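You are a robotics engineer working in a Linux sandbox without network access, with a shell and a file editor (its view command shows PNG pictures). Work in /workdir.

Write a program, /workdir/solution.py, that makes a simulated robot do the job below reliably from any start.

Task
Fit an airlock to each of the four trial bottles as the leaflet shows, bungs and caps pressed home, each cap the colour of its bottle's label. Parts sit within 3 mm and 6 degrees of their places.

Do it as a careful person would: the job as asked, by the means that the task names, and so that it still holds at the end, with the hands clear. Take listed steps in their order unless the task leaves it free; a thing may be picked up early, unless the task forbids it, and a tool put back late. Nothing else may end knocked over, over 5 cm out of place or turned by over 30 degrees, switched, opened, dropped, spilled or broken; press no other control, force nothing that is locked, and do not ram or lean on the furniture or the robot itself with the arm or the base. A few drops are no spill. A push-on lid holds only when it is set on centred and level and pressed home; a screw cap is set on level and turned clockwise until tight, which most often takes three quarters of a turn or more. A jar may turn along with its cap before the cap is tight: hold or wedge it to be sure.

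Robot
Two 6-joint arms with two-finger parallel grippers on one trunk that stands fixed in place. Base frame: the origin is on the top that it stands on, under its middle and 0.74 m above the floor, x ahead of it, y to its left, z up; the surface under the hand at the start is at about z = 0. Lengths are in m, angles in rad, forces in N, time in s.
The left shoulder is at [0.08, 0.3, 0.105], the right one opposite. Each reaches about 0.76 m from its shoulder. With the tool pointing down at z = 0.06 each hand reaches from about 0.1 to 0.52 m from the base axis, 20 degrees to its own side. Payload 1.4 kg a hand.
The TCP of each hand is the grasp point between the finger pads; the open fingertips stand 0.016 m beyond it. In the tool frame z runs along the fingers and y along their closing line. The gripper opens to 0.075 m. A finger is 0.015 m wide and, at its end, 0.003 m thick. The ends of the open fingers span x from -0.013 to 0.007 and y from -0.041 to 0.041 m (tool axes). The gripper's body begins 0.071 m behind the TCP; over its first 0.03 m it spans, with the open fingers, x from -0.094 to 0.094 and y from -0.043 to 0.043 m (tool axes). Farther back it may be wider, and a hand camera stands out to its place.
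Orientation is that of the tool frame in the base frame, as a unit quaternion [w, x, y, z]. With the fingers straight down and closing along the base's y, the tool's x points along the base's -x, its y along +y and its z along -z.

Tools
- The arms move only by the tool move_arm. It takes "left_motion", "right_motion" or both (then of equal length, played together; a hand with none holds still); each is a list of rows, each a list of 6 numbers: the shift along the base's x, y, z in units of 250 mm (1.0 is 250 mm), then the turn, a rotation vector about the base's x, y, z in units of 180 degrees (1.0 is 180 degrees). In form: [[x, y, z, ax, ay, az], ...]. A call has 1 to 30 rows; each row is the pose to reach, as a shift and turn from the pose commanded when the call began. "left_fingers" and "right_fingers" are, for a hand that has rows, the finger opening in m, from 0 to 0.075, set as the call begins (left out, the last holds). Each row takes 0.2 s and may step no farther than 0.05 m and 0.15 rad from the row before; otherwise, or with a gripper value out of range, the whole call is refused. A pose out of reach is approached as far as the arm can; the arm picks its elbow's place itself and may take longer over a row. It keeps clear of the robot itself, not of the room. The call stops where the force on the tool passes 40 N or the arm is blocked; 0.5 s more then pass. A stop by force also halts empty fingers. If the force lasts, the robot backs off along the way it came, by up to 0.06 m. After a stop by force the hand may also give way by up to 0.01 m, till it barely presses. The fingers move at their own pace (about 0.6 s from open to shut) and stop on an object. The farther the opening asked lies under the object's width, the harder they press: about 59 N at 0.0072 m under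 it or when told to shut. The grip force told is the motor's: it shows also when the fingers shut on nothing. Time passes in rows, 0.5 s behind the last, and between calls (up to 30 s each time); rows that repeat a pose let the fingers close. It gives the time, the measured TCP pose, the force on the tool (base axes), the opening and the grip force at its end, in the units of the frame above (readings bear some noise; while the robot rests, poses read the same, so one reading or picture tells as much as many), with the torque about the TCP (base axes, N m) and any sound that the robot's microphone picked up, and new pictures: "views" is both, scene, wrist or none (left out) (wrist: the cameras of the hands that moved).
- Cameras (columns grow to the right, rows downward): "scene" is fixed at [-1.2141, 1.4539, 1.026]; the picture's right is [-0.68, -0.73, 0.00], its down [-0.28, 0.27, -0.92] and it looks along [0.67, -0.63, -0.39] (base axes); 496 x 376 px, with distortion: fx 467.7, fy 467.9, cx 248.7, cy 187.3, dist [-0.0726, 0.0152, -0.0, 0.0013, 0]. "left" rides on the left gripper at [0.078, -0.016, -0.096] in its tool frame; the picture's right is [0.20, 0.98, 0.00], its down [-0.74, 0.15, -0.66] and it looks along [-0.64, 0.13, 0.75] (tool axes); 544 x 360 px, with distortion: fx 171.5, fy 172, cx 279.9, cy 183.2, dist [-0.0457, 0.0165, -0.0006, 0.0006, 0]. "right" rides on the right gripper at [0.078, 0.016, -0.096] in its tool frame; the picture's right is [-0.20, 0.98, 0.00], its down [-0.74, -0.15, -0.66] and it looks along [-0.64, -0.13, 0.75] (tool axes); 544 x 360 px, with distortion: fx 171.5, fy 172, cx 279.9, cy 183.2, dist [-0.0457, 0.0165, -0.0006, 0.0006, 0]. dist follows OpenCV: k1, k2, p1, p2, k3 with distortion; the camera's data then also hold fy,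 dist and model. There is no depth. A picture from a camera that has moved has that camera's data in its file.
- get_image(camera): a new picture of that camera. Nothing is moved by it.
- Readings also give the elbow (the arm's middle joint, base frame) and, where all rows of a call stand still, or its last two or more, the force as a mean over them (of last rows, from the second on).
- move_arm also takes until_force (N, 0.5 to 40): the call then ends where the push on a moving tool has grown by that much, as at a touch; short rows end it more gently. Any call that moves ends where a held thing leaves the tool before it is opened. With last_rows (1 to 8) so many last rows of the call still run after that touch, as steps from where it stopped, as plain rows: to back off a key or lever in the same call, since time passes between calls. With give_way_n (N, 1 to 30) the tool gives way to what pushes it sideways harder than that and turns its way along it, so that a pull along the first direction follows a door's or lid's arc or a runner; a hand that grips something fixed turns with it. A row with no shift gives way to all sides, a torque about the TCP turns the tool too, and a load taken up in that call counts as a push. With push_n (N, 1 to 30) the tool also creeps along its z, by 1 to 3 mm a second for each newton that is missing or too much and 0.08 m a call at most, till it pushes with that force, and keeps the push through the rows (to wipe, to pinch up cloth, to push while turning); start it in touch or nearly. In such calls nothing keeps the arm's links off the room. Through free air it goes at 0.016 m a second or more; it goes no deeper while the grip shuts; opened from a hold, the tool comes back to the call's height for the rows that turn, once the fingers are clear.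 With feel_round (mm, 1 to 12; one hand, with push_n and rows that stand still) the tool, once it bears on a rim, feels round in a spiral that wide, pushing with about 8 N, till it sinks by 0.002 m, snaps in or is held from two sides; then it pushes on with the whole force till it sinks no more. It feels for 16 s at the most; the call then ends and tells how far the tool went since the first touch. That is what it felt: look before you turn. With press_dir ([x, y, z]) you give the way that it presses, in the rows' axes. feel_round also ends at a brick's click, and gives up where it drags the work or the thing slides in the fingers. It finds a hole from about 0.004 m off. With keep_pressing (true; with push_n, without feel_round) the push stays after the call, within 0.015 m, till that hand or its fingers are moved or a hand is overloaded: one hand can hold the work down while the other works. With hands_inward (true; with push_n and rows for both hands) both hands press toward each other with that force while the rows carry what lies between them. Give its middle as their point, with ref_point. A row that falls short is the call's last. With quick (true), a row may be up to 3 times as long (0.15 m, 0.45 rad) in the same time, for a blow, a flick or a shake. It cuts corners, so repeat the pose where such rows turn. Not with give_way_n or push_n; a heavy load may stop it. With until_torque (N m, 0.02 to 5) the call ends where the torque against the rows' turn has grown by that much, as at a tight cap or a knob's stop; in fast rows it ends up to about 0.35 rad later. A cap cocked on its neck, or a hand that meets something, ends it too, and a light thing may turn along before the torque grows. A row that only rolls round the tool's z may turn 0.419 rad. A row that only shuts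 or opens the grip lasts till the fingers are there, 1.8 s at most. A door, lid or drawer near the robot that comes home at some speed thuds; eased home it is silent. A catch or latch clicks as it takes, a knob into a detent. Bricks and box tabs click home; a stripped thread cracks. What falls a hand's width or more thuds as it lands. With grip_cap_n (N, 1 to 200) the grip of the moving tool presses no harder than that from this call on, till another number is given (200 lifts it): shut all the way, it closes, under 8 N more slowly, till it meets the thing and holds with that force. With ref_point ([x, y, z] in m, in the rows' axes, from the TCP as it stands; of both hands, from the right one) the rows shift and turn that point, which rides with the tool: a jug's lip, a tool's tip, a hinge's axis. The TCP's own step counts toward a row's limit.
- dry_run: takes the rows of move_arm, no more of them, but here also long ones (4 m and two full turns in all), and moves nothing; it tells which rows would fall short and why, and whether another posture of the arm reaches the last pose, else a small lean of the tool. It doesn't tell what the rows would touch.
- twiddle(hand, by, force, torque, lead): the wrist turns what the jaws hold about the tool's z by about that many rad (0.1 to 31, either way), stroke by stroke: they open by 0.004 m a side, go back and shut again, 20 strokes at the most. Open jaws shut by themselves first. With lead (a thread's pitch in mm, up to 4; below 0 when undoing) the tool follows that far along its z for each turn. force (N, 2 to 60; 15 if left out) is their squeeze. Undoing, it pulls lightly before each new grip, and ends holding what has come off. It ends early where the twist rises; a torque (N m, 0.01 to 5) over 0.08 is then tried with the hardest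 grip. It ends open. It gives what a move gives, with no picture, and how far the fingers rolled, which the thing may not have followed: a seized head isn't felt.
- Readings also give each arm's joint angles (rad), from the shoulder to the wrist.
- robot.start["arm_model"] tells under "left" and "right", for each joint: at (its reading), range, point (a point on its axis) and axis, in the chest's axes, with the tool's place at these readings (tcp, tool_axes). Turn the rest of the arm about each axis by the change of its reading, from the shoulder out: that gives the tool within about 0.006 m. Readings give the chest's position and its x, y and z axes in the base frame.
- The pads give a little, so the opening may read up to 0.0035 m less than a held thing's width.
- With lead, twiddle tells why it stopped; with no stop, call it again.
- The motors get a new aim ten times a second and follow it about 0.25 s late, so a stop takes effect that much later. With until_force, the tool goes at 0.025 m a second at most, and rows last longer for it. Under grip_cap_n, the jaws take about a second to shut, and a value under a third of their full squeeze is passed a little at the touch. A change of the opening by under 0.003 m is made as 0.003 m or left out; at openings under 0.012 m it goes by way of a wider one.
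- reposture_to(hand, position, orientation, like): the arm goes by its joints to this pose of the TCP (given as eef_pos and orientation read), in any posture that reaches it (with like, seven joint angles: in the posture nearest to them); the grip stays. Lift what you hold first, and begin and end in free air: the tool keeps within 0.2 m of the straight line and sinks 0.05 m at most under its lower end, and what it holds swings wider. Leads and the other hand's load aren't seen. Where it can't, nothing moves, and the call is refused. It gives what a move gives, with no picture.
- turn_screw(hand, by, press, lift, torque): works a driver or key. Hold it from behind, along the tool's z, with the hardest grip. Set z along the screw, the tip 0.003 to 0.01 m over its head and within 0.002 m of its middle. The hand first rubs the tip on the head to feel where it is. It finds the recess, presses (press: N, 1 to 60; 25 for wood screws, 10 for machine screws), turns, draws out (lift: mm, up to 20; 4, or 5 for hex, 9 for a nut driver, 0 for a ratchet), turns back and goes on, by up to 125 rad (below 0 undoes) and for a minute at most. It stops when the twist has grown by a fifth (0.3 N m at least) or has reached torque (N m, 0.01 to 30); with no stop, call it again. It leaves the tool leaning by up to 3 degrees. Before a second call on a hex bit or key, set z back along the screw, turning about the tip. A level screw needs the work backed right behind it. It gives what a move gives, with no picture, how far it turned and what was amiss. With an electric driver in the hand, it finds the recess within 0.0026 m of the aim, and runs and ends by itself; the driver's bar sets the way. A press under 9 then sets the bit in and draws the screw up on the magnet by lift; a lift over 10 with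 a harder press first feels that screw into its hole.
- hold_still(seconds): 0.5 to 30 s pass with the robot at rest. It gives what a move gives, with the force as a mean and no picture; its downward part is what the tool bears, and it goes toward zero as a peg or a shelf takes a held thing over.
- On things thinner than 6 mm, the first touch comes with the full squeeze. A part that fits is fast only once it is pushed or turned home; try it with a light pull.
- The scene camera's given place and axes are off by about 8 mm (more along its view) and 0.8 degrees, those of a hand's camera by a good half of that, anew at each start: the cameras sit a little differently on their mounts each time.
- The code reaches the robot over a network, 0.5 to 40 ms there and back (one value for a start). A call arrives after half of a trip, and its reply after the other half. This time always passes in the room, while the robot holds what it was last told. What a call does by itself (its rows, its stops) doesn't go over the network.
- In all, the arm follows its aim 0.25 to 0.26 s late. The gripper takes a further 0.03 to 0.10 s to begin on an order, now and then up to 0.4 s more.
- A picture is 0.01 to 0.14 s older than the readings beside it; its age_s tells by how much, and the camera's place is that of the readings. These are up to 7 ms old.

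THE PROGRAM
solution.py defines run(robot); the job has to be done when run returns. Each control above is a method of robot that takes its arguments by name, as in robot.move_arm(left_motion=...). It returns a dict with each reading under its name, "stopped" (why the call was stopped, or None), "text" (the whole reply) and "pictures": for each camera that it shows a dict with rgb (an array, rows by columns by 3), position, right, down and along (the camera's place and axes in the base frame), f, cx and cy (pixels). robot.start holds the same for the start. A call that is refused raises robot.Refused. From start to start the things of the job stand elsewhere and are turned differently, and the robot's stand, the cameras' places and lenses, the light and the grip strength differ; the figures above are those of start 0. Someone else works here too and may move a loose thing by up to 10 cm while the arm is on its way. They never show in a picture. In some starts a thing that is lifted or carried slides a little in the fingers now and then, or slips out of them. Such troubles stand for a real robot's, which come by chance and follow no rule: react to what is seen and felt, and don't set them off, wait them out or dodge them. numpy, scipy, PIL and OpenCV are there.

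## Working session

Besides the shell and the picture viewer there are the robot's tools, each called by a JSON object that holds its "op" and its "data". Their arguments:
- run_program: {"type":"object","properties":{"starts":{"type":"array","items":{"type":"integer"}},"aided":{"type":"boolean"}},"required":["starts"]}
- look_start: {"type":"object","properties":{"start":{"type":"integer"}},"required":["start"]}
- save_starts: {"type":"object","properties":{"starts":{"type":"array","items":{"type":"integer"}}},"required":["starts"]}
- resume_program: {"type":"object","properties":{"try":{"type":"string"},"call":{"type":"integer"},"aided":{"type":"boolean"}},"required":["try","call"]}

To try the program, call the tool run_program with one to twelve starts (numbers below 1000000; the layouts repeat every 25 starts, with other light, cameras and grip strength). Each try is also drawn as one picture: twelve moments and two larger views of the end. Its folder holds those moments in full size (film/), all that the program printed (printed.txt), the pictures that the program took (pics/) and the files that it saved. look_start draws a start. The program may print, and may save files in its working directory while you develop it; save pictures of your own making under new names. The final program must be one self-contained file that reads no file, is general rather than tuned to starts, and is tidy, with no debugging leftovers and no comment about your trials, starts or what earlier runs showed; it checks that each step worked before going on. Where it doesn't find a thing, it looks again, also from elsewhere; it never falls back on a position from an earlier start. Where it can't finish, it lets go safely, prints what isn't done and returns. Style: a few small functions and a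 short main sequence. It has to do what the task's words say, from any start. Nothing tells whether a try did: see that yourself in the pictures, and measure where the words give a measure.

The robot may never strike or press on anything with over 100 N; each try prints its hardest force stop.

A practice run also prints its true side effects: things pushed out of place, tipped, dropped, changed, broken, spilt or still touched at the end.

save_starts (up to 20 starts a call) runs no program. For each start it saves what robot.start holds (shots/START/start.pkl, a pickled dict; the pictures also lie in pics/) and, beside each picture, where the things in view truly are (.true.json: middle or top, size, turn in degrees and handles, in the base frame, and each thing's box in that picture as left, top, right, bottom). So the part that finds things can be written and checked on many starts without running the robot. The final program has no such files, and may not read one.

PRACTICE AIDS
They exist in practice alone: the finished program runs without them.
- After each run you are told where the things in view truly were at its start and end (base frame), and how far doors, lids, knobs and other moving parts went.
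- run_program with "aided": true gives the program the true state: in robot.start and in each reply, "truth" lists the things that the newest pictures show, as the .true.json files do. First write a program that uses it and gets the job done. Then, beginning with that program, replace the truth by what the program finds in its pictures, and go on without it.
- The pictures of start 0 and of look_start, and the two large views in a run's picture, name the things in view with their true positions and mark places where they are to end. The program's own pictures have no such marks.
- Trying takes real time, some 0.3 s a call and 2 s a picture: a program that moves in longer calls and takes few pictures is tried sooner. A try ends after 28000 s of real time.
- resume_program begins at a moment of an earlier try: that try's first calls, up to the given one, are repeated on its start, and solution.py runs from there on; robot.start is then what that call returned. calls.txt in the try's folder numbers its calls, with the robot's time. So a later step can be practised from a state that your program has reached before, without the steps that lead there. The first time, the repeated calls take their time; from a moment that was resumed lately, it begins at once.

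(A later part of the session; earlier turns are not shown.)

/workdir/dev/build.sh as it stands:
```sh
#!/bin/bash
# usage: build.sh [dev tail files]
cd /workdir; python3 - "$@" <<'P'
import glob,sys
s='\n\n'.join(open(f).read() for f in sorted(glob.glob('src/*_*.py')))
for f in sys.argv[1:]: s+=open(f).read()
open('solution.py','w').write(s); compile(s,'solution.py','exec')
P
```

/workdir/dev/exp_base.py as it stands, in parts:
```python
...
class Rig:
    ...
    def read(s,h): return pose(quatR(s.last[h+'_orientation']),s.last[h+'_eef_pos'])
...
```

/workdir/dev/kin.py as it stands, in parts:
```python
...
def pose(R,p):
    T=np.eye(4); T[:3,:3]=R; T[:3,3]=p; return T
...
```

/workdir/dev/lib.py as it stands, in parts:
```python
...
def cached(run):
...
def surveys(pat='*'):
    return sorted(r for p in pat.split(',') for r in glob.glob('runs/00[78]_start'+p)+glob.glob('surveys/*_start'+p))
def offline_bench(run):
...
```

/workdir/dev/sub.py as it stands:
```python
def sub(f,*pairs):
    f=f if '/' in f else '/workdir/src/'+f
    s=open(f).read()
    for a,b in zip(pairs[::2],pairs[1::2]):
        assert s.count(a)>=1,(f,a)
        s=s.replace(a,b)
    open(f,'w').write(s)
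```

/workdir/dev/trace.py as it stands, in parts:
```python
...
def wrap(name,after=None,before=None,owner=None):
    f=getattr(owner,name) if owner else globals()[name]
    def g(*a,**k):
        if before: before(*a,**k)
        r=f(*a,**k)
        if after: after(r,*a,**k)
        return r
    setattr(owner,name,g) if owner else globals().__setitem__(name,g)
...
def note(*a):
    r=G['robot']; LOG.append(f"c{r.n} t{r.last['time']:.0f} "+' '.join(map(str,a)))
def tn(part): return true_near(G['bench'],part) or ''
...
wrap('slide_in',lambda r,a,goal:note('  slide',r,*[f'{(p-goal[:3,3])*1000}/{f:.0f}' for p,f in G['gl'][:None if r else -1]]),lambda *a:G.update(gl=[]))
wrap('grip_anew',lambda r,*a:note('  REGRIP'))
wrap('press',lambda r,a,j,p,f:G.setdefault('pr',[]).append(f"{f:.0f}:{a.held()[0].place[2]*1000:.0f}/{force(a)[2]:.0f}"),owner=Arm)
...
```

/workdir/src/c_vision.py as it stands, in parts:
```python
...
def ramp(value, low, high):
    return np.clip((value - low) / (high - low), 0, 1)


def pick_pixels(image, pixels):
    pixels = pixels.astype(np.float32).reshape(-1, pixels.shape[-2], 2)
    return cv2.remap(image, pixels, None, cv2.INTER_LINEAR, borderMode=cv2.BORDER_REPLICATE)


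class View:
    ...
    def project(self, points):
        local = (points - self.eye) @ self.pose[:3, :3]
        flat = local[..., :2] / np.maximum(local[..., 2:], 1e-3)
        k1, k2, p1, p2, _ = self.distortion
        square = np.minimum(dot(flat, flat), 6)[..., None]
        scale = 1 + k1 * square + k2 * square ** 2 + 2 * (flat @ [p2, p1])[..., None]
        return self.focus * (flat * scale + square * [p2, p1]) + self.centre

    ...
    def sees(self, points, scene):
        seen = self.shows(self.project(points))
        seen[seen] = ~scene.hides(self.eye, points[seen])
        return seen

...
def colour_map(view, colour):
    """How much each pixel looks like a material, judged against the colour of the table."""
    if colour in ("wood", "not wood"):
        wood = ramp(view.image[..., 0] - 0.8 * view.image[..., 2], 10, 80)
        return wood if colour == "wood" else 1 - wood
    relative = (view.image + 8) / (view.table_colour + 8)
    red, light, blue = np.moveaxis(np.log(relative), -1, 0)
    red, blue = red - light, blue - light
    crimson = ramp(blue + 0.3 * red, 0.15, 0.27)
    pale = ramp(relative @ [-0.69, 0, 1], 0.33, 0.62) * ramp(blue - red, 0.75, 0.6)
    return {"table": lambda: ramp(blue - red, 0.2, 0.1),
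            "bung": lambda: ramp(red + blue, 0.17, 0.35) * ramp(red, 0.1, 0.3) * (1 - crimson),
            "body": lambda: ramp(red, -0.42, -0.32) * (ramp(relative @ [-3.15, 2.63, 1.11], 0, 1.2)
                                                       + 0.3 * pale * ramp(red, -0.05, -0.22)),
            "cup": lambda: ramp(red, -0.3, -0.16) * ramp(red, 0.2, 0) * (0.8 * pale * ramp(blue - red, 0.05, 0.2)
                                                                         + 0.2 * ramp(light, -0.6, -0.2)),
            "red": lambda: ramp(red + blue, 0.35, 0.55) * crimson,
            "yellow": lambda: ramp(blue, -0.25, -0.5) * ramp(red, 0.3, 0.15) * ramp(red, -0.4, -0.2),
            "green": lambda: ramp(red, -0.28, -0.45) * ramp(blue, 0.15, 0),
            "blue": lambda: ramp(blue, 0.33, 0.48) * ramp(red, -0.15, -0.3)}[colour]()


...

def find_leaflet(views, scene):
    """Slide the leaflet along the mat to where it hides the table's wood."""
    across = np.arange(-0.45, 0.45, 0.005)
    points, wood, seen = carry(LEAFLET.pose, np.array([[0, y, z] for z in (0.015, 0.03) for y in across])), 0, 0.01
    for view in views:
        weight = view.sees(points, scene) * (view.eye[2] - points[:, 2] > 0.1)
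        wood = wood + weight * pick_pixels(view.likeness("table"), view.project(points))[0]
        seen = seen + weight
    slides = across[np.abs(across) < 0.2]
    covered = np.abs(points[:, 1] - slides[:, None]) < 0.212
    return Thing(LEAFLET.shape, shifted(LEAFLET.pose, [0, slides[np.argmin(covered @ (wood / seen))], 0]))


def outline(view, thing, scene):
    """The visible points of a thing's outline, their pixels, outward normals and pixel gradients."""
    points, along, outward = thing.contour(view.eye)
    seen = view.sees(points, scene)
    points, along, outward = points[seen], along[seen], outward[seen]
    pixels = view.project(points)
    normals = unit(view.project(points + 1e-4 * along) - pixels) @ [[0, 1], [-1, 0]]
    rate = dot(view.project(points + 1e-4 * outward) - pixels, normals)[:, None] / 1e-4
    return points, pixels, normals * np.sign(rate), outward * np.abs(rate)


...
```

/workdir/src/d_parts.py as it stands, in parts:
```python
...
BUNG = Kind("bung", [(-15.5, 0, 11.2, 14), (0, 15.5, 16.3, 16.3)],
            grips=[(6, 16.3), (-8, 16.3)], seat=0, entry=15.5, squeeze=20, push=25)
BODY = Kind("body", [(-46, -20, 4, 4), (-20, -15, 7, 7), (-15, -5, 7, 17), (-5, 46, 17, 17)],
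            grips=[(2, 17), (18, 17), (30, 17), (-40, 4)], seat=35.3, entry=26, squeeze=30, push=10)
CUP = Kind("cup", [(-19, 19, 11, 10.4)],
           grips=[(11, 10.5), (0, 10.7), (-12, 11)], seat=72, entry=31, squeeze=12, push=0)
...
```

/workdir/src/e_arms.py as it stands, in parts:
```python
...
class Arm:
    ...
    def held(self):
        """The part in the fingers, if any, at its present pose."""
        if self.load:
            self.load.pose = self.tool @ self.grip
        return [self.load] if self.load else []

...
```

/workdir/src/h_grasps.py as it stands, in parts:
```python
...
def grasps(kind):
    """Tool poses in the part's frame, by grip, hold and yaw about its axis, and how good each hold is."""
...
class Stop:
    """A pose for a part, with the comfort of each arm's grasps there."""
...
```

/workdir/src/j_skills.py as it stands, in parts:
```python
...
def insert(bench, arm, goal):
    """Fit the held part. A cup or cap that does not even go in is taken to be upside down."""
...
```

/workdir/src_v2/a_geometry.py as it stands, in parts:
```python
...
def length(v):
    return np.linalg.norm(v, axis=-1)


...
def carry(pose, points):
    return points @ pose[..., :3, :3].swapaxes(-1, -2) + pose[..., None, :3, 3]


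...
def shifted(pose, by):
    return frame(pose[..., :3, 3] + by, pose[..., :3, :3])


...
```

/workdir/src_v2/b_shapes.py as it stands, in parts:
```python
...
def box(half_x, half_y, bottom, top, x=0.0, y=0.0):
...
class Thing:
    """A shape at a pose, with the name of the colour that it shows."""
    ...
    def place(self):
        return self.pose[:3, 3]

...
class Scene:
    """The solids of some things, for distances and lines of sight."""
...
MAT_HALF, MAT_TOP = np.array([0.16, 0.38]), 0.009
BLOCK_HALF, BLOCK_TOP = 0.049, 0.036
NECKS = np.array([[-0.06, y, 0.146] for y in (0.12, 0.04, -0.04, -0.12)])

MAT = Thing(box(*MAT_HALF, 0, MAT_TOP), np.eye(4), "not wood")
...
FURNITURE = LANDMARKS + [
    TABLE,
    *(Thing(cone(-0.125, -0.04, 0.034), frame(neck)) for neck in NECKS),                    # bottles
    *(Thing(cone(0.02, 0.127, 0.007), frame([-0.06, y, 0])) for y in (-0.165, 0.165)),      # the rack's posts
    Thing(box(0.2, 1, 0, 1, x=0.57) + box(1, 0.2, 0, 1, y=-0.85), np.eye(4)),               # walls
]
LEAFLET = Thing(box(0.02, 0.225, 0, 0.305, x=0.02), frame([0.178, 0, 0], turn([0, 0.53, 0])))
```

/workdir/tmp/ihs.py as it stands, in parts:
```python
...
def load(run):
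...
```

```bash
cd /workdir && PYTHONPATH=dev python3 - <<'E'
from sub import sub
s=open('src/c_vision.py').read(); a=s.index('def find_leaflet'); b=s.index('def outline(')
s=s[:a]+'''def find_leaflet(views, scene):
    """Slide the leaflet along the mat, in steps of 1 mm, to where the pictures show its two sides."""
    across, width = np.arange(-0.4, 0.4, 0.001), round(2000 * LEAFLET_HALF)
    points = carry(LEAFLET.pose, np.array([[[0.002, y, z] for z in np.arange(0.01, 0.2, 0.01)] for y in across]))
    edges, seen = 0, 0.5
    for view in views:
        weight = view.sees(points, scene) * ramp(length(points - view.eye), 0.5, 0.15)
        contrast = length(np.gradient(pick_pixels(view.image, view.project(points)), axis=0))
        edges, seen = edges + (weight * np.tanh(contrast / 8)).sum(1), seen + weight.sum(1)
    middle = across[np.argmax((edges / seen)[:-width] + (edges / seen)[width:]) + width // 2]
    return Thing(LEAFLET.shape, shifted(LEAFLET.pose, [0, middle, 0]))


'''+s[b:]
s=s.replace('''    return {"table": lambda: ramp(blue - red, 0.2, 0.1),
            "bung"''','''    return {"bung"''')
open('src/c_vision.py','w').write(s)
sub('b_shapes.py','box(0.02, 0.225, 0, 0.305, x=0.02)','box(0.07, LEAFLET_HALF + 0.002, 0, 0.305, x=0.07)','BLOCK_HALF, BLOCK_TOP = 0.049, 0.036\n','BLOCK_HALF, BLOCK_TOP = 0.049, 0.036\nLEAFLET_HALF = 0.209\n')
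E
cat > tmp/t.py <<'E'
import sys; sys.path.insert(0,'dev')
from lib import *
print([f"{r[-3:]}:{find_leaflet(cached(r)[0],Scene(FURNITURE)).place[1]*1000:.0f}" for r in surveys()])
run=surveys('120')[0]; b=offline_bench(run); p=min(b.loose,key=lambda p:length(p.place-[.21,.235,.017]))
b.loose=[q for q in b.loose if q is p or q.kind not in (BODY,BUNG)]
for y in (-.002,0,.003):
    b.fixtures[-1]=Thing(LEAFLET.shape,shifted(LEAFLET.pose,[0,y,0]))
    BODY.grips=np.array([(2, 17), (18, 17), (24,17),(30, 17),(36,17), (-40, 4)])/1000
    s=Stop(b,p,p.pose); print(y,s.ease.max((2,3))[0]); i=np.unravel_index(s.ease[0].argmax(),s.ease[0].shape); T=p.pose@s.grasps[i]; print(T[:3,3]*1000,T[:3,:3].T.ravel())
E
python3 tmp/t.py
```

```text
['100:-1', '101:56', '103:0', '105:0', '102:0', '104:0', '106:-3', '107:2', '108:-1', '109:1', '110:-1', '111:3', '112:-1', '113:3', '114:2', '115:-111', '116:-17', '117:15', '118:0', '119:-1', '120:2', '121:0', '122:10', '123:-1', '124:0']
-0.002 [0.   0.03 0.24 0.45 0.56 0.02]
[240.7  258.13  25.51] [-0.73 -0.6  -0.32 -0.5   0.79 -0.34  0.46 -0.09 -0.88]
0 [0.   0.   0.11 0.32 0.53 0.  ]
[240.7  258.13  25.51] [-0.73 -0.6  -0.32 -0.5   0.79 -0.34  0.46 -0.09 -0.88]
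0.003 [0.   0.   0.   0.12 0.33 0.  ]
[240.7  258.13  25.51] [-0.73 -0.6  -0.32 -0.5   0.79 -0.34  0.46 -0.09 -0.88]
```

```bash
cd /workdir && PYTHONPATH=dev python3 - <<'E'
from sub import sub
sub('d_parts.py','(30, 17), (-40, 4)]','(35, 17), (-40, 4)]')
E
time timeout 570 python3 tmp/plan.py '10[03678],11[023567],12[0234]' | cut -c1-260
```

```text
100 16s | l35:96 l30:98 l30:98 l-110:12> l-45:92 | l40:95 l80:81 l-60:80 l90:69 | r45:90 r45:89 r45:90 r45:89 | r35:95 r35:95 r35:95 r45:91
103 16s | l30:98 l30:98 l30:97 l50:86 | l30:98 l-50:90 l80:63 l-70:43 | r45:90 r45:90 r45:90 r-90:26> r70:70 | r35:95 r45:91 r40:93 r50:72
106 20s | l30:98 l30:98 l60:79 l80:63 | l60:86 l80:78 l-55:64 l-120:1> l55:89 | r45:90 r45:90 r45:90 l45:89 | r30:97 r35:95 r40:93 r30:68> l40:93
107 25s | l30:98 l30:98 l30:97 l100:44> l-45:92 | l30:98 l-45:87 l90:77 l-110:47> l-55:89 | r45:90 r45:90 r45:90 l35:88 | l35:95 r35:95 r40:93 l30:96
108 32s | l30:98 l30:98 l30:98 l30:98 | l35:97 l-60:87 l120:44> l-60:87 l-120:29> l-55:89 | r45:90 r45:90 r45:90 l45:89 | r35:95 r35:95 l40:93 r50:76
110 12s | l40:94 l30:98 l-60:84 l90:75 | r30:98 l35:97 l90:77 r-70:35 | r45:90 r45:90 r45:90 r45:90 | r35:95 r35:95 r35:95 r40:93
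112 15s | l35:96 l30:98 l30:97 l-30:78 | r35:97 l30:98 l-45:74 l80:66 | r45:90 r45:90 r45:90 r40:82 | r40:93 r35:95 r40:92 r35:95
113 11s | l30:98 l-30:98 l35:96 l60:82 | l-45:91 l-60:87 l70:84 l60:82 | r45:90 r45:90 l45:90 r55:88 | r35:95 r35:95 r40:93 r50:67
115 27s | r30:98 l30:98 l30:98 l45:87 | l40:95 l30:98 l100:36 l-100:39> l-50:91 | r45:90 r45:90 r45:90 r100:25> r70:70 | r35:95 r35:95 r35:95 r45:91
116 31s | l30:98 l30:98 l30:98 l30:98 | l30:98 l90:74 l-100:51> l-45:92 l-120s:11> l-60:87 | r45:90 r45:90 r45:90 l50:89 | r35:95 r35:95 r40:92 r50:63
117 37s | l30:98 l30:98 l-60:60 l-70body:1> l-90:12> l-45:92 | l30:98 l-45:92 l100:46 l110:22> l-60:87 | l45:90 r45:90 r45:90 r55:89 | r35:95 r35:95 r40:93 l35:95
120 35s | l30:98 l30:98 l30:97 l-80:29> l-45:92 | l-60:87 l90:65 l100s:16> l70:84 l110:13> l70:84 | r45:90 l45:90 l45:90 r-55:30> r70:70 | r40:79 r40:93 r50:90 r60:83
122 24s | l30:98 l30:98 l30:98 l35:96 | l35:97 l30:98 l-45:89 r120s:20> r100:73 | l45:90 r45:90 r45:90 r80:48 | r35:94 r40:93 r40:93 r30:46> r50:60
123 22s | r30:98 l30:98 l30:98 l110:47> l55:88 | l45:93 l100:73 l-80:52 l-80:52 | r45:90 r45:90 r45:90 r45:90 | r35:95 r30:96 r35:95 r35:95
124 41s | r30:98 l30:98 l30:98 l-60body:2> l-100:39> r-45:92 | l70:84 r80:80 l-45:91 l-50:91 | r45:90 r45:90 r45:90 r45:90 | r35:95 r30:96 r35:95 r35:94
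real	3m28.447s
user	6m4.890s
sys	0m17.039s
```

```bash
cd /workdir && python3 - <<'E'
s=open('dev/trace.py').read()
s=s.replace("wrap('grip_anew'","wrap('bring_home',lambda r,a,g:a.load.kind is CUP and note('  home',(a.held()[0].place-g[:3,3])*1000,g[:3,3]*1000,tn(a.load)))\nwrap('grip_anew'")
open('dev/trace.py','w').write(s)
E
dev/build.sh dev/tail_log.py dev/trace.py && python3 -c "import solution"
```

```text
(no output)
```

{"op": "run_program", "data": {"starts": [101,106,118,120,121,122,117,124,102,104,111,116], "aided": true}}

```text
start 101: the program ran to its end; ended at 1529 s after 815 calls; force stops 0; side effects: air cap0 is still touched; picture: runs/028_start101/film.png
truly, at the start (base frame, m): airlock body middle [0.395, 0.275, 0.056], turned -90.0 degrees; inner cup middle [0.306, -0.349, 0.01], turned -177.0 degrees; airlock body middle [0.328, 0.407, 0.026], turned 2.0 degrees; inner cup middle [0.514, -0.315, 0.028], turned 51.0 degrees; airlock body middle [0.498, 0.44, 0.046], turned -153.0 degrees; inner cup middle [0.541, -0.235, 0.01], turned -93.0 degrees; airlock body middle [0.348, 0.328, 0.026], turned -6.0 degrees; inner cup middle [0.466, -0.301, 0.028], turned 178.0 degrees; bored bung middle [0.494, 0.38, 0.025], turned 150.0 degrees; red airlock cap middle [0.316, -0.231, 0.017], turned -146.0 degrees; bored bung middle [0.298, 0.356, 0.025], turned 89.0 degrees; bored bung middle [0.219, 0.408, 0.025], turned -36.0 degrees; green airlock cap middle [0.247, -0.242, 0.017], turned -116.0 degrees; bored bung middle [0.421, 0.409, 0.025], turned 25.0 degrees; blue airlock cap middle [0.391, -0.188, 0.017], turned -166.0 degrees; black work board middle [0.355, 0.05, 0.018], turned -90.0 degrees
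truly, at the end (base frame, m): airlock body middle [0.329, 0.03, 0.181], turned -91.0 degrees; inner cup middle [0.303, 0.184, 0.226], turned 146.0 degrees; airlock body middle [0.316, 0.108, 0.181], turned 153.0 degrees; inner cup middle [0.329, 0.029, 0.197], turned 101.0 degrees; airlock body middle [0.343, -0.049, 0.181], turned -139.0 degrees; inner cup middle [0.316, 0.108, 0.197], turned -57.0 degrees; airlock body middle [0.302, 0.187, 0.181], turned 24.0 degrees; inner cup middle [0.345, -0.047, 0.197], turned -80.0 degrees; bored bung middle [0.316, 0.108, 0.146], turned -10.0 degrees; red airlock cap middle [0.315, 0.357, 0.077], turned -16.0 degrees; bored bung middle [0.302, 0.187, 0.146], turned 0.0 degrees; yellow airlock cap middle [0.316, 0.108, 0.224], turned -132.0 degrees; bored bung middle [0.343, -0.049, 0.146], turned -31.0 degrees; green airlock cap middle [0.329, 0.03, 0.224], turned -6.0 degrees; bored bung middle [0.33, 0.03, 0.146], turned -104.0 degrees; blue airlock cap middle [0.343, -0.049, 0.224], turned -115.0 degrees
calls 815 time 1529 cpu 96 fitted 15

start 106: the program ran to its end; ended at 1024 s after 538 calls; force stops 0; side effects: none; picture: runs/028_start106/film.png
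truly, at the start (base frame, m): airlock body middle [0.215, 0.416, 0.026], turned 65.0 degrees; inner cup middle [0.387, -0.19, 0.028], turned 146.0 degrees; airlock body middle [0.306, 0.408, 0.026], turned 3.0 degrees; inner cup middle [0.309, -0.18, 0.028], turned -85.0 degrees; airlock body middle [0.177, 0.279, 0.017], turned -101.0 degrees; inner cup middle [0.286, -0.224, 0.028], turned 163.0 degrees; airlock body middle [0.497, 0.368, 0.026], turned -120.0 degrees; inner cup middle [0.218, -0.064, 0.028], turned 59.0 degrees; bored bung middle [0.364, 0.448, 0.015], turned -148.0 degrees; red airlock cap middle [0.465, -0.175, 0.017], turned -90.0 degrees; bored bung middle [0.329, 0.291, 0.025], turned -101.0 degrees; yellow airlock cap middle [0.243, -0.32, 0.017], turned 39.0 degrees; bored bung middle [0.417, 0.459, 0.016], turned -180.0 degrees; green airlock cap middle [0.483, -0.296, 0.017], turned -144.0 degrees; bored bung middle [0.201, 0.161, 0.025], turned -71.0 degrees; blue airlock cap middle [0.404, -0.253, 0.017], turned -128.0 degrees
truly, at the end (base frame, m): airlock body middle [0.295, 0.01, 0.181], turned 90.0 degrees; inner cup middle [0.294, -0.073, 0.197], turned 175.0 degrees; airlock body middle [0.295, -0.07, 0.181], turned 99.0 degrees; inner cup middle [0.294, 0.09, 0.197], turned -145.0 degrees; airlock body middle [0.295, 0.17, 0.181], turned -90.0 degrees; inner cup middle [0.294, 0.008, 0.197], turned -150.0 degrees; airlock body middle [0.295, 0.09, 0.181], turned -13.0 degrees; inner cup middle [0.295, 0.17, 0.197], turned 103.0 degrees; bored bung middle [0.295, 0.09, 0.146], turned 166.0 degrees; red airlock cap middle [0.295, 0.17, 0.224], turned 65.0 degrees; bored bung middle [0.295, 0.01, 0.146], turned -100.0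 degrees; yellow airlock cap middle [0.295, 0.09, 0.224], turned 157.0 degrees; bored bung middle [0.295, 0.17, 0.146], turned 113.0 degrees; green airlock cap middle [0.295, 0.01, 0.224], turned -143.0 degrees; bored bung middle [0.295, -0.07, 0.146], turned -153.0 degrees; blue airlock cap middle [0.295, -0.07, 0.224], turned -79.0 degrees
calls 538 time 1024 cpu 63 fitted 16

start 118: the program ran to its end; ended at 1051 s after 533 calls; force stops 0; side effects: none; picture: runs/028_start118/film.png
truly, at the start (base frame, m): airlock body middle [0.494, 0.301, 0.026], turned 23.0 degrees; inner cup middle [0.328, -0.452, 0.01], turned 3.0 degrees; airlock body middle [0.53, 0.183, 0.017], turned 112.0 degrees; inner cup middle [0.255, -0.408, 0.028], turned 117.0 degrees; airlock body middle [0.247, 0.228, 0.026], turned 74.0 degrees; inner cup middle [0.313, -0.366, 0.028], turned -41.0 degrees; airlock body middle [0.465, 0.245, 0.056], turned -90.0 degrees; bored bung middle [0.301, 0.297, 0.025], turned -167.0 degrees; red airlock cap middle [0.465, -0.275, 0.017], turned -90.0 degrees; bored bung middle [0.421, 0.326, 0.025], turned -12.0 degrees; yellow airlock cap middle [0.487, -0.417, 0.017], turned 35.0 degrees; bored bung middle [0.315, 0.175, 0.025], turned -90.0 degrees; green airlock cap middle [0.318, -0.285, 0.017], turned 10.0 degrees; bored bung middle [0.364, 0.213, 0.025], turned 175.0 degrees; blue airlock cap middle [0.393, -0.402, 0.017], turned -74.0 degrees; yeast trial stand middle [0.295, -0.05, 0.078], turned -90.0 degrees
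truly, at the end (base frame, m): airlock body middle [0.295, -0.01, 0.181], turned 71.0 degrees; inner cup middle [0.296, 0.069, 0.197], turned 117.0 degrees; airlock body middle [0.295, 0.07, 0.181], turned 34.0 degrees; inner cup middle [0.293, -0.169, 0.197], turned -109.0 degrees; airlock body middle [0.295, -0.09, 0.181], turned 89.0 degrees; inner cup middle [0.295, -0.089, 0.197], turned 69.0 degrees; airlock body middle [0.295, -0.17, 0.181], turned -139.0 degrees; inner cup middle [0.296, -0.01, 0.197], turned 16.0 degrees; bored bung middle [0.295, -0.09, 0.146], turned 92.0 degrees; red airlock cap middle [0.295, 0.07, 0.224], turned -28.0 degrees; bored bung middle [0.295, -0.17, 0.146], turned -74.0 degrees; yellow airlock cap middle [0.295, -0.01, 0.224], turned 104.0 degrees; bored bung middle [0.295, 0.07, 0.146], turned -80.0 degrees; green airlock cap middle [0.295, -0.09, 0.224], turned -66.0 degrees; bored bung middle [0.295, -0.01, 0.146], turned 64.0 degrees; blue airlock cap middle [0.295, -0.17, 0.224], turned -68.0 degrees
calls 533 time 1051 cpu 95 fitted 16

start 120: the program ran to its end; ended at 1085 s after 555 calls; force stops 0; side effects: none; picture: runs/028_start120/film.png
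truly, at the start (base frame, m): airlock body middle [0.339, 0.388, 0.026], turned -8.0 degrees; inner cup middle [0.239, -0.237, 0.028], turned -39.0 degrees; airlock body middle [0.553, 0.373, 0.017], turned -58.0 degrees; inner cup middle [0.207, -0.096, 0.028], turned -153.0 degrees; airlock body middle [0.562, 0.335, 0.017], turned -54.0 degrees; inner cup middle [0.397, -0.194, 0.028], turned -6.0 degrees; airlock body middle [0.514, 0.456, 0.026], turned -60.0 degrees; inner cup middle [0.551, -0.264, 0.01], turned 93.0 degrees; bored bung middle [0.28, 0.335, 0.025], turned -168.0 degrees; red airlock cap middle [0.407, -0.292, 0.013], turned 137.0 degrees; bored bung middle [0.218, 0.434, 0.025], turned 42.0 degrees; yellow airlock cap middle [0.257, -0.29, 0.014], turned -1.0 degrees; bored bung middle [0.322, 0.464, 0.025], turned -168.0 degrees; green airlock cap middle [0.513, -0.172, 0.017], turned -150.0 degrees; bored bung middle [0.172, 0.361, 0.015], turned -96.0 degrees; blue airlock cap middle [0.188, -0.022, 0.014], turned -11.0 degrees
truly, at the end (base frame, m): airlock body middle [0.295, 0.06, 0.181], turned 59.0 degrees; airlock body middle [0.295, 0.14, 0.181], turned -141.0 degrees; airlock body middle [0.295, 0.22, 0.181], turned 164.0 degrees; inner cup middle [0.295, 0.141, 0.197], turned 24.0 degrees; airlock body middle [0.295, -0.02, 0.181], turned 81.0 degrees; inner cup middle [0.294, 0.221, 0.197], turned 136.0 degrees; bored bung middle [0.295, 0.14, 0.146], turned -169.0 degrees; red airlock cap middle [0.295, 0.22, 0.224], turned -90.0 degrees; bored bung middle [0.295, 0.06, 0.146], turned -126.0 degrees; yellow airlock cap middle [0.295, 0.14, 0.224], turned 153.0 degrees; bored bung middle [0.295, -0.02, 0.146], turned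 -141.0 degrees; green airlock cap middle [0.295, 0.06, 0.224], turned -161.0 degrees; bored bung middle [0.295, 0.22, 0.146], turned 3.0 degrees; blue airlock cap middle [0.295, -0.02, 0.224], turned -112.0 degrees; yeast trial stand middle [0.295, 0.1, 0.078], turned -90.0 degrees; black work board middle [0.355, 0.1, 0.018], turned -90.0 degrees
calls 555 time 1085 cpu 77 fitted 16

start 121: the program ran to its end; ended at 1311 s after 667 calls; force stops 0; side effects: none; picture: runs/028_start121/film.png
truly, at the start (base frame, m): airlock body middle [0.312, 0.342, 0.046], turned -14.0 degrees; inner cup middle [0.168, -0.251, 0.028], turned -29.0 degrees; airlock body middle [0.504, 0.261, 0.017], turned -49.0 degrees; inner cup middle [0.496, -0.435, 0.01], turned 80.0 degrees; airlock body middle [0.204, 0.218, 0.026], turned 134.0 degrees; inner cup middle [0.352, -0.455, 0.01], turned 177.0 degrees; airlock body middle [0.41, 0.343, 0.046], turned -53.0 degrees; inner cup middle [0.395, -0.27, 0.028], turned 168.0 degrees; bored bung middle [0.116, 0.034, 0.016], turned -85.0 degrees; red airlock cap middle [0.256, -0.405, 0.017], turned 135.0 degrees; bored bung middle [0.216, 0.292, 0.025], turned 67.0 degrees; yellow airlock cap middle [0.415, -0.378, 0.017], turned 149.0 degrees; bored bung middle [0.281, 0.198, 0.025], turned -143.0 degrees; green airlock cap middle [0.448, -0.311, 0.017], turned -110.0 degrees; bored bung middle [0.285, 0.281, 0.025], turned -173.0 degrees; blue airlock cap middle [0.214, -0.307, 0.017], turned 67.0 degrees
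truly, at the end (base frame, m): airlock body middle [0.245, -0.09, 0.181], turned -14.0 degrees; inner cup middle [0.247, -0.09, 0.197], turned 23.0 degrees; airlock body middle [0.245, 0.07, 0.181], turned -151.0 degrees; inner cup middle [0.244, 0.07, 0.197], turned -174.0 degrees; airlock body middle [0.245, -0.01, 0.181], turned -36.0 degrees; inner cup middle [0.245, -0.01, 0.197], turned -123.0 degrees; airlock body middle [0.245, -0.17, 0.181], turned 164.0 degrees; inner cup middle [0.242, -0.172, 0.197], turned -110.0 degrees; bored bung middle [0.245, 0.07, 0.146], turned 117.0 degrees; red airlock cap middle [0.245, 0.07, 0.224], turned 180.0 degrees; bored bung middle [0.245, -0.17, 0.146], turned 92.0 degrees; yellow airlock cap middle [0.245, -0.01, 0.224], turned -140.0 degrees; bored bung middle [0.245, -0.09, 0.146], turned 179.0 degrees; green airlock cap middle [0.245, -0.09, 0.224], turned -140.0 degrees; bored bung middle [0.245, -0.01, 0.146], turned 136.0 degrees; blue airlock cap middle [0.245, -0.17, 0.224], turned 69.0 degrees
calls 667 time 1311 cpu 79 fitted 16

start 122: the program ran to its end; ended at 1060 s after 570 calls; force stops 0; side effects: none; picture: runs/028_start122/film.png
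truly, at the start (base frame, m): airlock body middle [0.395, 0.275, 0.056], turned -90.0 degrees; inner cup middle [0.229, -0.253, 0.028], turned -26.0 degrees; airlock body middle [0.132, 0.238, 0.017], turned -3.0 degrees; inner cup middle [0.176, -0.062, 0.01], turned 93.0 degrees; airlock body middle [0.522, 0.376, 0.046], turned 69.0 degrees; inner cup middle [0.422, -0.328, 0.028], turned -57.0 degrees; airlock body middle [0.301, 0.406, 0.026], turned -50.0 degrees; inner cup middle [0.322, -0.194, 0.028], turned -19.0 degrees; bored bung middle [0.232, 0.286, 0.025], turned 85.0 degrees; red airlock cap middle [0.434, -0.17, 0.017], turned -53.0 degrees; bored bung middle [0.3, 0.276, 0.025], turned -168.0 degrees; yellow airlock cap middle [0.26, -0.309, 0.017], turned -48.0 degrees; bored bung middle [0.408, 0.406, 0.025], turned 89.0 degrees; green airlock cap middle [0.419, -0.241, 0.017], turned 134.0 degrees; blue airlock cap middle [0.504, -0.329, 0.014], turned -162.0 degrees; black work board middle [0.355, 0.05, 0.018], turned -90.0 degrees
truly, at the end (base frame, m): airlock body middle [0.295, 0.01, 0.181], turned -96.0 degrees; inner cup middle [0.294, 0.089, 0.197], turned 39.0 degrees; airlock body middle [0.295, 0.17, 0.181], turned -106.0 degrees; inner cup middle [0.295, 0.171, 0.197], turned -7.0 degrees; airlock body middle [0.295, -0.07, 0.181], turned 14.0 degrees; inner cup middle [0.293, -0.068, 0.197], turned 25.0 degrees; airlock body middle [0.295, 0.09, 0.181], turned 106.0 degrees; inner cup middle [0.295, 0.008, 0.197], turned -96.0 degrees; bored bung middle [0.295, 0.01, 0.146], turned 51.0 degrees; red airlock cap middle [0.295, 0.17, 0.224], turned -89.0 degrees; bored bung middle [0.295, 0.17, 0.146], turned -145.0 degrees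; yellow airlock cap middle [0.295, 0.09, 0.224], turned 22.0 degrees; bored bung middle [0.295, 0.09, 0.146], turned 66.0 degrees; green airlock cap middle [0.295, 0.01, 0.224], turned 148.0 degrees; bored bung middle [0.295, -0.07, 0.146], turned -98.0 degrees; blue airlock cap middle [0.295, -0.07, 0.224], turned -77.0 degrees
calls 570 time 1060 cpu 65 fitted 16

start 117: the program ran to its end; ended at 1046 s after 527 calls; force stops 0; side effects: none; picture: runs/028_start117/film.png
truly, at the start (base frame, m): airlock body middle [0.273, 0.321, 0.026], turned 47.0 degrees; inner cup middle [0.26, -0.152, 0.028], turned -121.0 degrees; airlock body middle [0.219, 0.41, 0.026], turned 32.0 degrees; inner cup middle [0.44, -0.355, 0.019], turned -48.0 degrees; airlock body middle [0.446, 0.436, 0.046], turned 117.0 degrees; inner cup middle [0.247, -0.234, 0.028], turned 108.0 degrees; airlock body middle [0.579, 0.319, 0.017], turned -63.0 degrees; inner cup middle [0.233, -0.314, 0.028], turned -15.0 degrees; bored bung middle [0.336, 0.378, 0.025], turned 171.0 degrees; red airlock cap middle [0.205, -0.065, 0.017], turned 67.0 degrees; yellow airlock cap middle [0.376, -0.179, 0.017], turned 95.0 degrees; bored bung middle [0.513, 0.365, 0.025], turned -98.0 degrees; green airlock cap middle [0.51, -0.296, 0.017], turned 15.0 degrees; bored bung middle [0.167, 0.326, 0.015], turned 128.0 degrees; blue airlock cap middle [0.331, -0.3, 0.017], turned -173.0 degrees; black work board middle [0.355, 0.05, 0.018], turned -90.0 degrees
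truly, at the end (base frame, m): airlock body middle [0.295, 0.09, 0.181], turned 100.0 degrees; inner cup middle [0.295, 0.171, 0.197], turned -108.0 degrees; airlock body middle [0.295, 0.01, 0.181], turned -9.0 degrees; inner cup middle [0.292, 0.09, 0.197], turned 59.0 degrees; airlock body middle [0.295, -0.07, 0.181], turned 99.0 degrees; inner cup middle [0.297, 0.011, 0.197], turned 156.0 degrees; airlock body middle [0.295, 0.17, 0.181], turned -124.0 degrees; inner cup middle [0.295, -0.07, 0.197], turned 133.0 degrees; bored bung middle [0.295, -0.07, 0.146], turned 137.0 degrees; red airlock cap middle [0.295, 0.17, 0.224], turned 12.0 degrees; bored bung middle [0.295, 0.09, 0.146], turned 155.0 degrees; yellow airlock cap middle [0.295, 0.09, 0.224], turned 61.0 degrees; bored bung middle [0.295, 0.01, 0.146], turned 160.0 degrees; green airlock cap middle [0.295, 0.01, 0.224], turned 8.0 degrees; bored bung middle [0.295, 0.17, 0.146], turned -134.0 degrees; blue airlock cap middle [0.295, -0.07, 0.224], turned -120.0 degrees
calls 527 time 1046 cpu 84 fitted 16

start 124: the program ran to its end; ended at 1045 s after 539 calls; force stops 0; side effects: none; picture: runs/028_start124/film.png
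truly, at the start (base frame, m): airlock body middle [0.156, 0.211, 0.017], turned -28.0 degrees; airlock body middle [0.351, 0.33, 0.026], turned -48.0 degrees; inner cup middle [0.254, -0.423, 0.028], turned -7.0 degrees; airlock body middle [0.452, 0.307, 0.026], turned -146.0 degrees; inner cup middle [0.407, -0.277, 0.028], turned 23.0 degrees; airlock body middle [0.523, 0.228, 0.027], turned 116.0 degrees; inner cup middle [0.275, -0.303, 0.028], turned -25.0 degrees; bored bung middle [0.203, 0.092, 0.025], turned 136.0 degrees; red airlock cap middle [0.337, -0.271, 0.017], turned 125.0 degrees; bored bung middle [0.172, 0.277, 0.015], turned -126.0 degrees; yellow airlock cap middle [0.486, -0.418, 0.017], turned 23.0 degrees; bored bung middle [0.285, 0.284, 0.025], turned -46.0 degrees; green airlock cap middle [0.495, -0.335, 0.017], turned -117.0 degrees; bored bung middle [0.343, 0.23, 0.025], turned -89.0 degrees; blue airlock cap middle [0.381, -0.364, 0.017], turned 47.0 degrees; yeast trial stand middle [0.295, -0.05, 0.078], turned -90.0 degrees
truly, at the end (base frame, m): airlock body middle [0.295, -0.17, 0.181], turned 48.0 degrees; inner cup middle [0.294, -0.089, 0.197], turned -7.0 degrees; airlock body middle [0.295, 0.07, 0.181], turned 4.0 degrees; inner cup middle [0.294, -0.169, 0.197], turned 123.0 degrees; airlock body middle [0.295, -0.09, 0.181], turned 54.0 degrees; inner cup middle [0.297, 0.07, 0.197], turned 12.0 degrees; airlock body middle [0.295, -0.01, 0.181], turned -156.0 degrees; inner cup middle [0.294, -0.011, 0.197], turned -56.0 degrees; bored bung middle [0.295, -0.17, 0.146], turned -137.0 degrees; red airlock cap middle [0.295, 0.07, 0.224], turned 106.0 degrees; bored bung middle [0.295, 0.07, 0.146], turned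 24.0 degrees; yellow airlock cap middle [0.295, -0.01, 0.224], turned 101.0 degrees; bored bung middle [0.295, -0.01, 0.146], turned -171.0 degrees; green airlock cap middle [0.295, -0.09, 0.224], turned 14.0 degrees; bored bung middle [0.295, -0.09, 0.146], turned -175.0 degrees; blue airlock cap middle [0.295, -0.17, 0.224], turned 108.0 degrees
calls 539 time 1045 cpu 72 fitted 16

start 102: the program ran to its end; ended at 1403 s after 741 calls; force stops 0; side effects: none; picture: runs/028_start102/film.png
truly, at the start (base frame, m): airlock body middle [0.395, 0.225, 0.056], turned -90.0 degrees; inner cup middle [0.357, -0.373, 0.028], turned 55.0 degrees; airlock body middle [0.362, 0.352, 0.026], turned 14.0 degrees; inner cup middle [0.506, -0.399, 0.01], turned 179.0 degrees; airlock body middle [0.32, 0.272, 0.026], turned 77.0 degrees; inner cup middle [0.228, -0.354, 0.028], turned -77.0 degrees; airlock body middle [0.529, 0.258, 0.017], turned -78.0 degrees; inner cup middle [0.433, -0.359, 0.028], turned 91.0 degrees; bored bung middle [0.213, 0.205, 0.025], turned 45.0 degrees; red airlock cap middle [0.409, -0.299, 0.017], turned 176.0 degrees; bored bung middle [0.458, 0.354, 0.025], turned -39.0 degrees; yellow airlock cap middle [0.523, -0.329, 0.014], turned 87.0 degrees; bored bung middle [0.219, 0.127, 0.025], turned 179.0 degrees; green airlock cap middle [0.206, -0.127, 0.017], turned 124.0 degrees; bored bung middle [0.222, 0.348, 0.025], turned 47.0 degrees; blue airlock cap middle [0.303, -0.3, 0.017], turned 17.0 degrees
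truly, at the end (base frame, m): airlock body middle [0.295, -0.12, 0.181], turned -22.0 degrees; inner cup middle [0.293, -0.041, 0.197], turned 155.0 degrees; airlock body middle [0.295, -0.04, 0.181], turned 113.0 degrees; inner cup middle [0.292, 0.12, 0.197], turned 115.0 degrees; airlock body middle [0.295, 0.04, 0.181], turned -160.0 degrees; inner cup middle [0.294, 0.039, 0.197], turned 26.0 degrees; airlock body middle [0.295, 0.12, 0.181], turned 163.0 degrees; inner cup middle [0.294, -0.117, 0.197], turned -178.0 degrees; bored bung middle [0.295, -0.12, 0.146], turned 66.0 degrees; red airlock cap middle [0.295, 0.12, 0.224], turned -165.0 degrees; bored bung middle [0.295, 0.04, 0.146], turned -64.0 degrees; yellow airlock cap middle [0.295, 0.04, 0.224], turned 143.0 degrees; bored bung middle [0.295, 0.12, 0.146], turned 90.0 degrees; green airlock cap middle [0.295, -0.04, 0.224], turned -163.0 degrees; bored bung middle [0.295, -0.04, 0.146], turned 76.0 degrees; blue airlock cap middle [0.295, -0.12, 0.224], turned 46.0 degrees
calls 741 time 1404 cpu 87 fitted 16

start 104: the program ran to its end; ended at 1062 s after 542 calls; force stops 0; side effects: none; picture: runs/028_start104/film.png
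truly, at the start (base frame, m): inner cup middle [0.393, -0.339, 0.028], turned -88.0 degrees; airlock body middle [0.48, 0.294, 0.026], turned 65.0 degrees; inner cup middle [0.535, -0.311, 0.01], turned 83.0 degrees; airlock body middle [0.336, 0.184, 0.026], turned 2.0 degrees; inner cup middle [0.317, -0.326, 0.028], turned -143.0 degrees; airlock body middle [0.418, 0.334, 0.025], turned -14.0 degrees; inner cup middle [0.462, -0.375, 0.028], turned -46.0 degrees; bored bung middle [0.325, 0.352, 0.015], turned -12.0 degrees; red airlock cap middle [0.339, -0.41, 0.017], turned -113.0 degrees; bored bung middle [0.333, 0.264, 0.025], turned -124.0 degrees; yellow airlock cap middle [0.201, -0.216, 0.017], turned 92.0 degrees; bored bung middle [0.177, 0.196, 0.015], turned 90.0 degrees; green airlock cap middle [0.418, -0.437, 0.014], turned -18.0 degrees; bored bung middle [0.236, 0.325, 0.025], turned -55.0 degrees; blue airlock cap middle [0.235, -0.336, 0.017], turned 36.0 degrees; yeast trial stand middle [0.295, -0.05, 0.078], turned -90.0 degrees
truly, at the end (base frame, m): airlock body middle [0.295, -0.17, 0.181], turned 89.0 degrees; inner cup middle [0.293, -0.093, 0.197], turned 51.0 degrees; airlock body middle [0.295, -0.01, 0.181], turned 77.0 degrees; inner cup middle [0.294, 0.067, 0.197], turned 20.0 degrees; airlock body middle [0.295, 0.07, 0.181], turned 8.0 degrees; inner cup middle [0.293, -0.008, 0.197], turned -113.0 degrees; airlock body middle [0.295, -0.09, 0.181], turned -64.0 degrees; inner cup middle [0.294, -0.168, 0.197], turned 96.0 degrees; bored bung middle [0.295, -0.01, 0.146], turned 132.0 degrees; red airlock cap middle [0.295, 0.07, 0.224], turned -41.0 degrees; bored bung middle [0.295, -0.09, 0.146], turned -159.0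 degrees; yellow airlock cap middle [0.295, -0.01, 0.224], turned 176.0 degrees; bored bung middle [0.295, 0.07, 0.146], turned -52.0 degrees; green airlock cap middle [0.295, -0.09, 0.224], turned 130.0 degrees; bored bung middle [0.295, -0.17, 0.146], turned 179.0 degrees; blue airlock cap middle [0.295, -0.17, 0.224], turned 27.0 degrees
calls 542 time 1062 cpu 68 fitted 16

start 111: the program ran to its end; ended at 1047 s after 531 calls; force stops 0; side effects: none; picture: runs/028_start111/film.png
truly, at the start (base frame, m): airlock body middle [0.21, 0.321, 0.026], turned 35.0 degrees; inner cup middle [0.173, -0.115, 0.028], turned 73.0 degrees; airlock body middle [0.272, 0.307, 0.026], turned 66.0 degrees; inner cup middle [0.235, -0.403, 0.01], turned 171.0 degrees; airlock body middle [0.46, 0.48, 0.017], turned 163.0 degrees; inner cup middle [0.177, -0.407, 0.01], turned 173.0 degrees; airlock body middle [0.49, 0.313, 0.017], turned 122.0 degrees; inner cup middle [0.243, -0.235, 0.028], turned -36.0 degrees; bored bung middle [0.483, 0.259, 0.015], turned -97.0 degrees; red airlock cap middle [0.475, -0.326, 0.014], turned 162.0 degrees; bored bung middle [0.117, 0.106, 0.016], turned -83.0 degrees; yellow airlock cap middle [0.402, -0.23, 0.017], turned -71.0 degrees; bored bung middle [0.291, 0.248, 0.025], turned 0.0 degrees; green airlock cap middle [0.403, -0.348, 0.017], turned 153.0 degrees; bored bung middle [0.237, 0.403, 0.015], turned 171.0 degrees; blue airlock cap middle [0.289, -0.319, 0.017], turned -13.0 degrees
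truly, at the end (base frame, m): airlock body middle [0.245, -0.04, 0.181], turned 70.0 degrees; inner cup middle [0.245, -0.042, 0.197], turned 154.0 degrees; airlock body middle [0.245, -0.12, 0.181], turned 45.0 degrees; inner cup middle [0.244, 0.04, 0.197], turned -125.0 degrees; airlock body middle [0.245, 0.12, 0.181], turned 5.0 degrees; inner cup middle [0.242, 0.121, 0.197], turned -24.0 degrees; airlock body middle [0.245, 0.04, 0.181], turned -15.0 degrees; inner cup middle [0.246, -0.119, 0.197], turned -26.0 degrees; bored bung middle [0.245, 0.12, 0.146], turned -178.0 degrees; red airlock cap middle [0.245, 0.12, 0.224], turned -134.0 degrees; bored bung middle [0.245, 0.04, 0.146], turned 106.0 degrees; yellow airlock cap middle [0.245, 0.04, 0.224], turned 3.0 degrees; bored bung middle [0.245, -0.12, 0.146], turned 28.0 degrees; green airlock cap middle [0.245, -0.04, 0.224], turned -148.0 degrees; bored bung middle [0.245, -0.04, 0.146], turned 50.0 degrees; blue airlock cap middle [0.245, -0.12, 0.224], turned 66.0 degrees
calls 531 time 1048 cpu 74 fitted 16

start 116: the program ran to its end; ended at 1039 s after 534 calls; force stops 0; side effects: none; picture: runs/028_start116/film.png
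truly, at the start (base frame, m): airlock body middle [0.429, 0.392, 0.026], turned 121.0 degrees; inner cup middle [0.258, -0.213, 0.028], turned 54.0 degrees; airlock body middle [0.301, 0.278, 0.026], turned 22.0 degrees; inner cup middle [0.408, -0.171, 0.028], turned 31.0 degrees; airlock body middle [0.498, 0.325, 0.026], turned 3.0 degrees; inner cup middle [0.264, -0.313, 0.028], turned -107.0 degrees; airlock body middle [0.354, 0.443, 0.046], turned 121.0 degrees; inner cup middle [0.251, -0.167, 0.028], turned 117.0 degrees; bored bung middle [0.206, -0.07, 0.025], turned -57.0 degrees; red airlock cap middle [0.478, -0.211, 0.017], turned 49.0 degrees; yellow airlock cap middle [0.472, -0.339, 0.014], turned 111.0 degrees; bored bung middle [0.199, 0.417, 0.025], turned -74.0 degrees; green airlock cap middle [0.364, -0.338, 0.014], turned -66.0 degrees; bored bung middle [0.342, 0.337, 0.025], turned 120.0 degrees; blue airlock cap middle [0.395, -0.245, 0.017], turned -90.0 degrees; black work board middle [0.355, 0.05, 0.018], turned -90.0 degrees
truly, at the end (base frame, m): airlock body middle [0.295, 0.01, 0.181], turned 68.0 degrees; inner cup middle [0.296, 0.091, 0.197], turned -4.0 degrees; airlock body middle [0.295, 0.09, 0.181], turned 116.0 degrees; inner cup middle [0.294, -0.07, 0.197], turned 63.0 degrees; airlock body middle [0.295, 0.17, 0.181], turned 114.0 degrees; inner cup middle [0.294, 0.011, 0.197], turned -37.0 degrees; airlock body middle [0.295, -0.07, 0.181], turned 113.0 degrees; inner cup middle [0.294, 0.17, 0.197], turned 87.0 degrees; bored bung middle [0.295, 0.17, 0.146], turned -130.0 degrees; red airlock cap middle [0.295, 0.17, 0.224], turned 26.0 degrees; bored bung middle [0.295, 0.09, 0.146], turned 10.0 degrees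; yellow airlock cap middle [0.295, 0.09, 0.224], turned -94.0 degrees; bored bung middle [0.295, -0.07, 0.146], turned 177.0 degrees; green airlock cap middle [0.295, 0.01, 0.224], turned 94.0 degrees; bored bung middle [0.295, 0.01, 0.146], turned 14.0 degrees; blue airlock cap middle [0.295, -0.07, 0.224], turned -34.0 degrees
calls 534 time 1039 cpu 73 fitted 16
```

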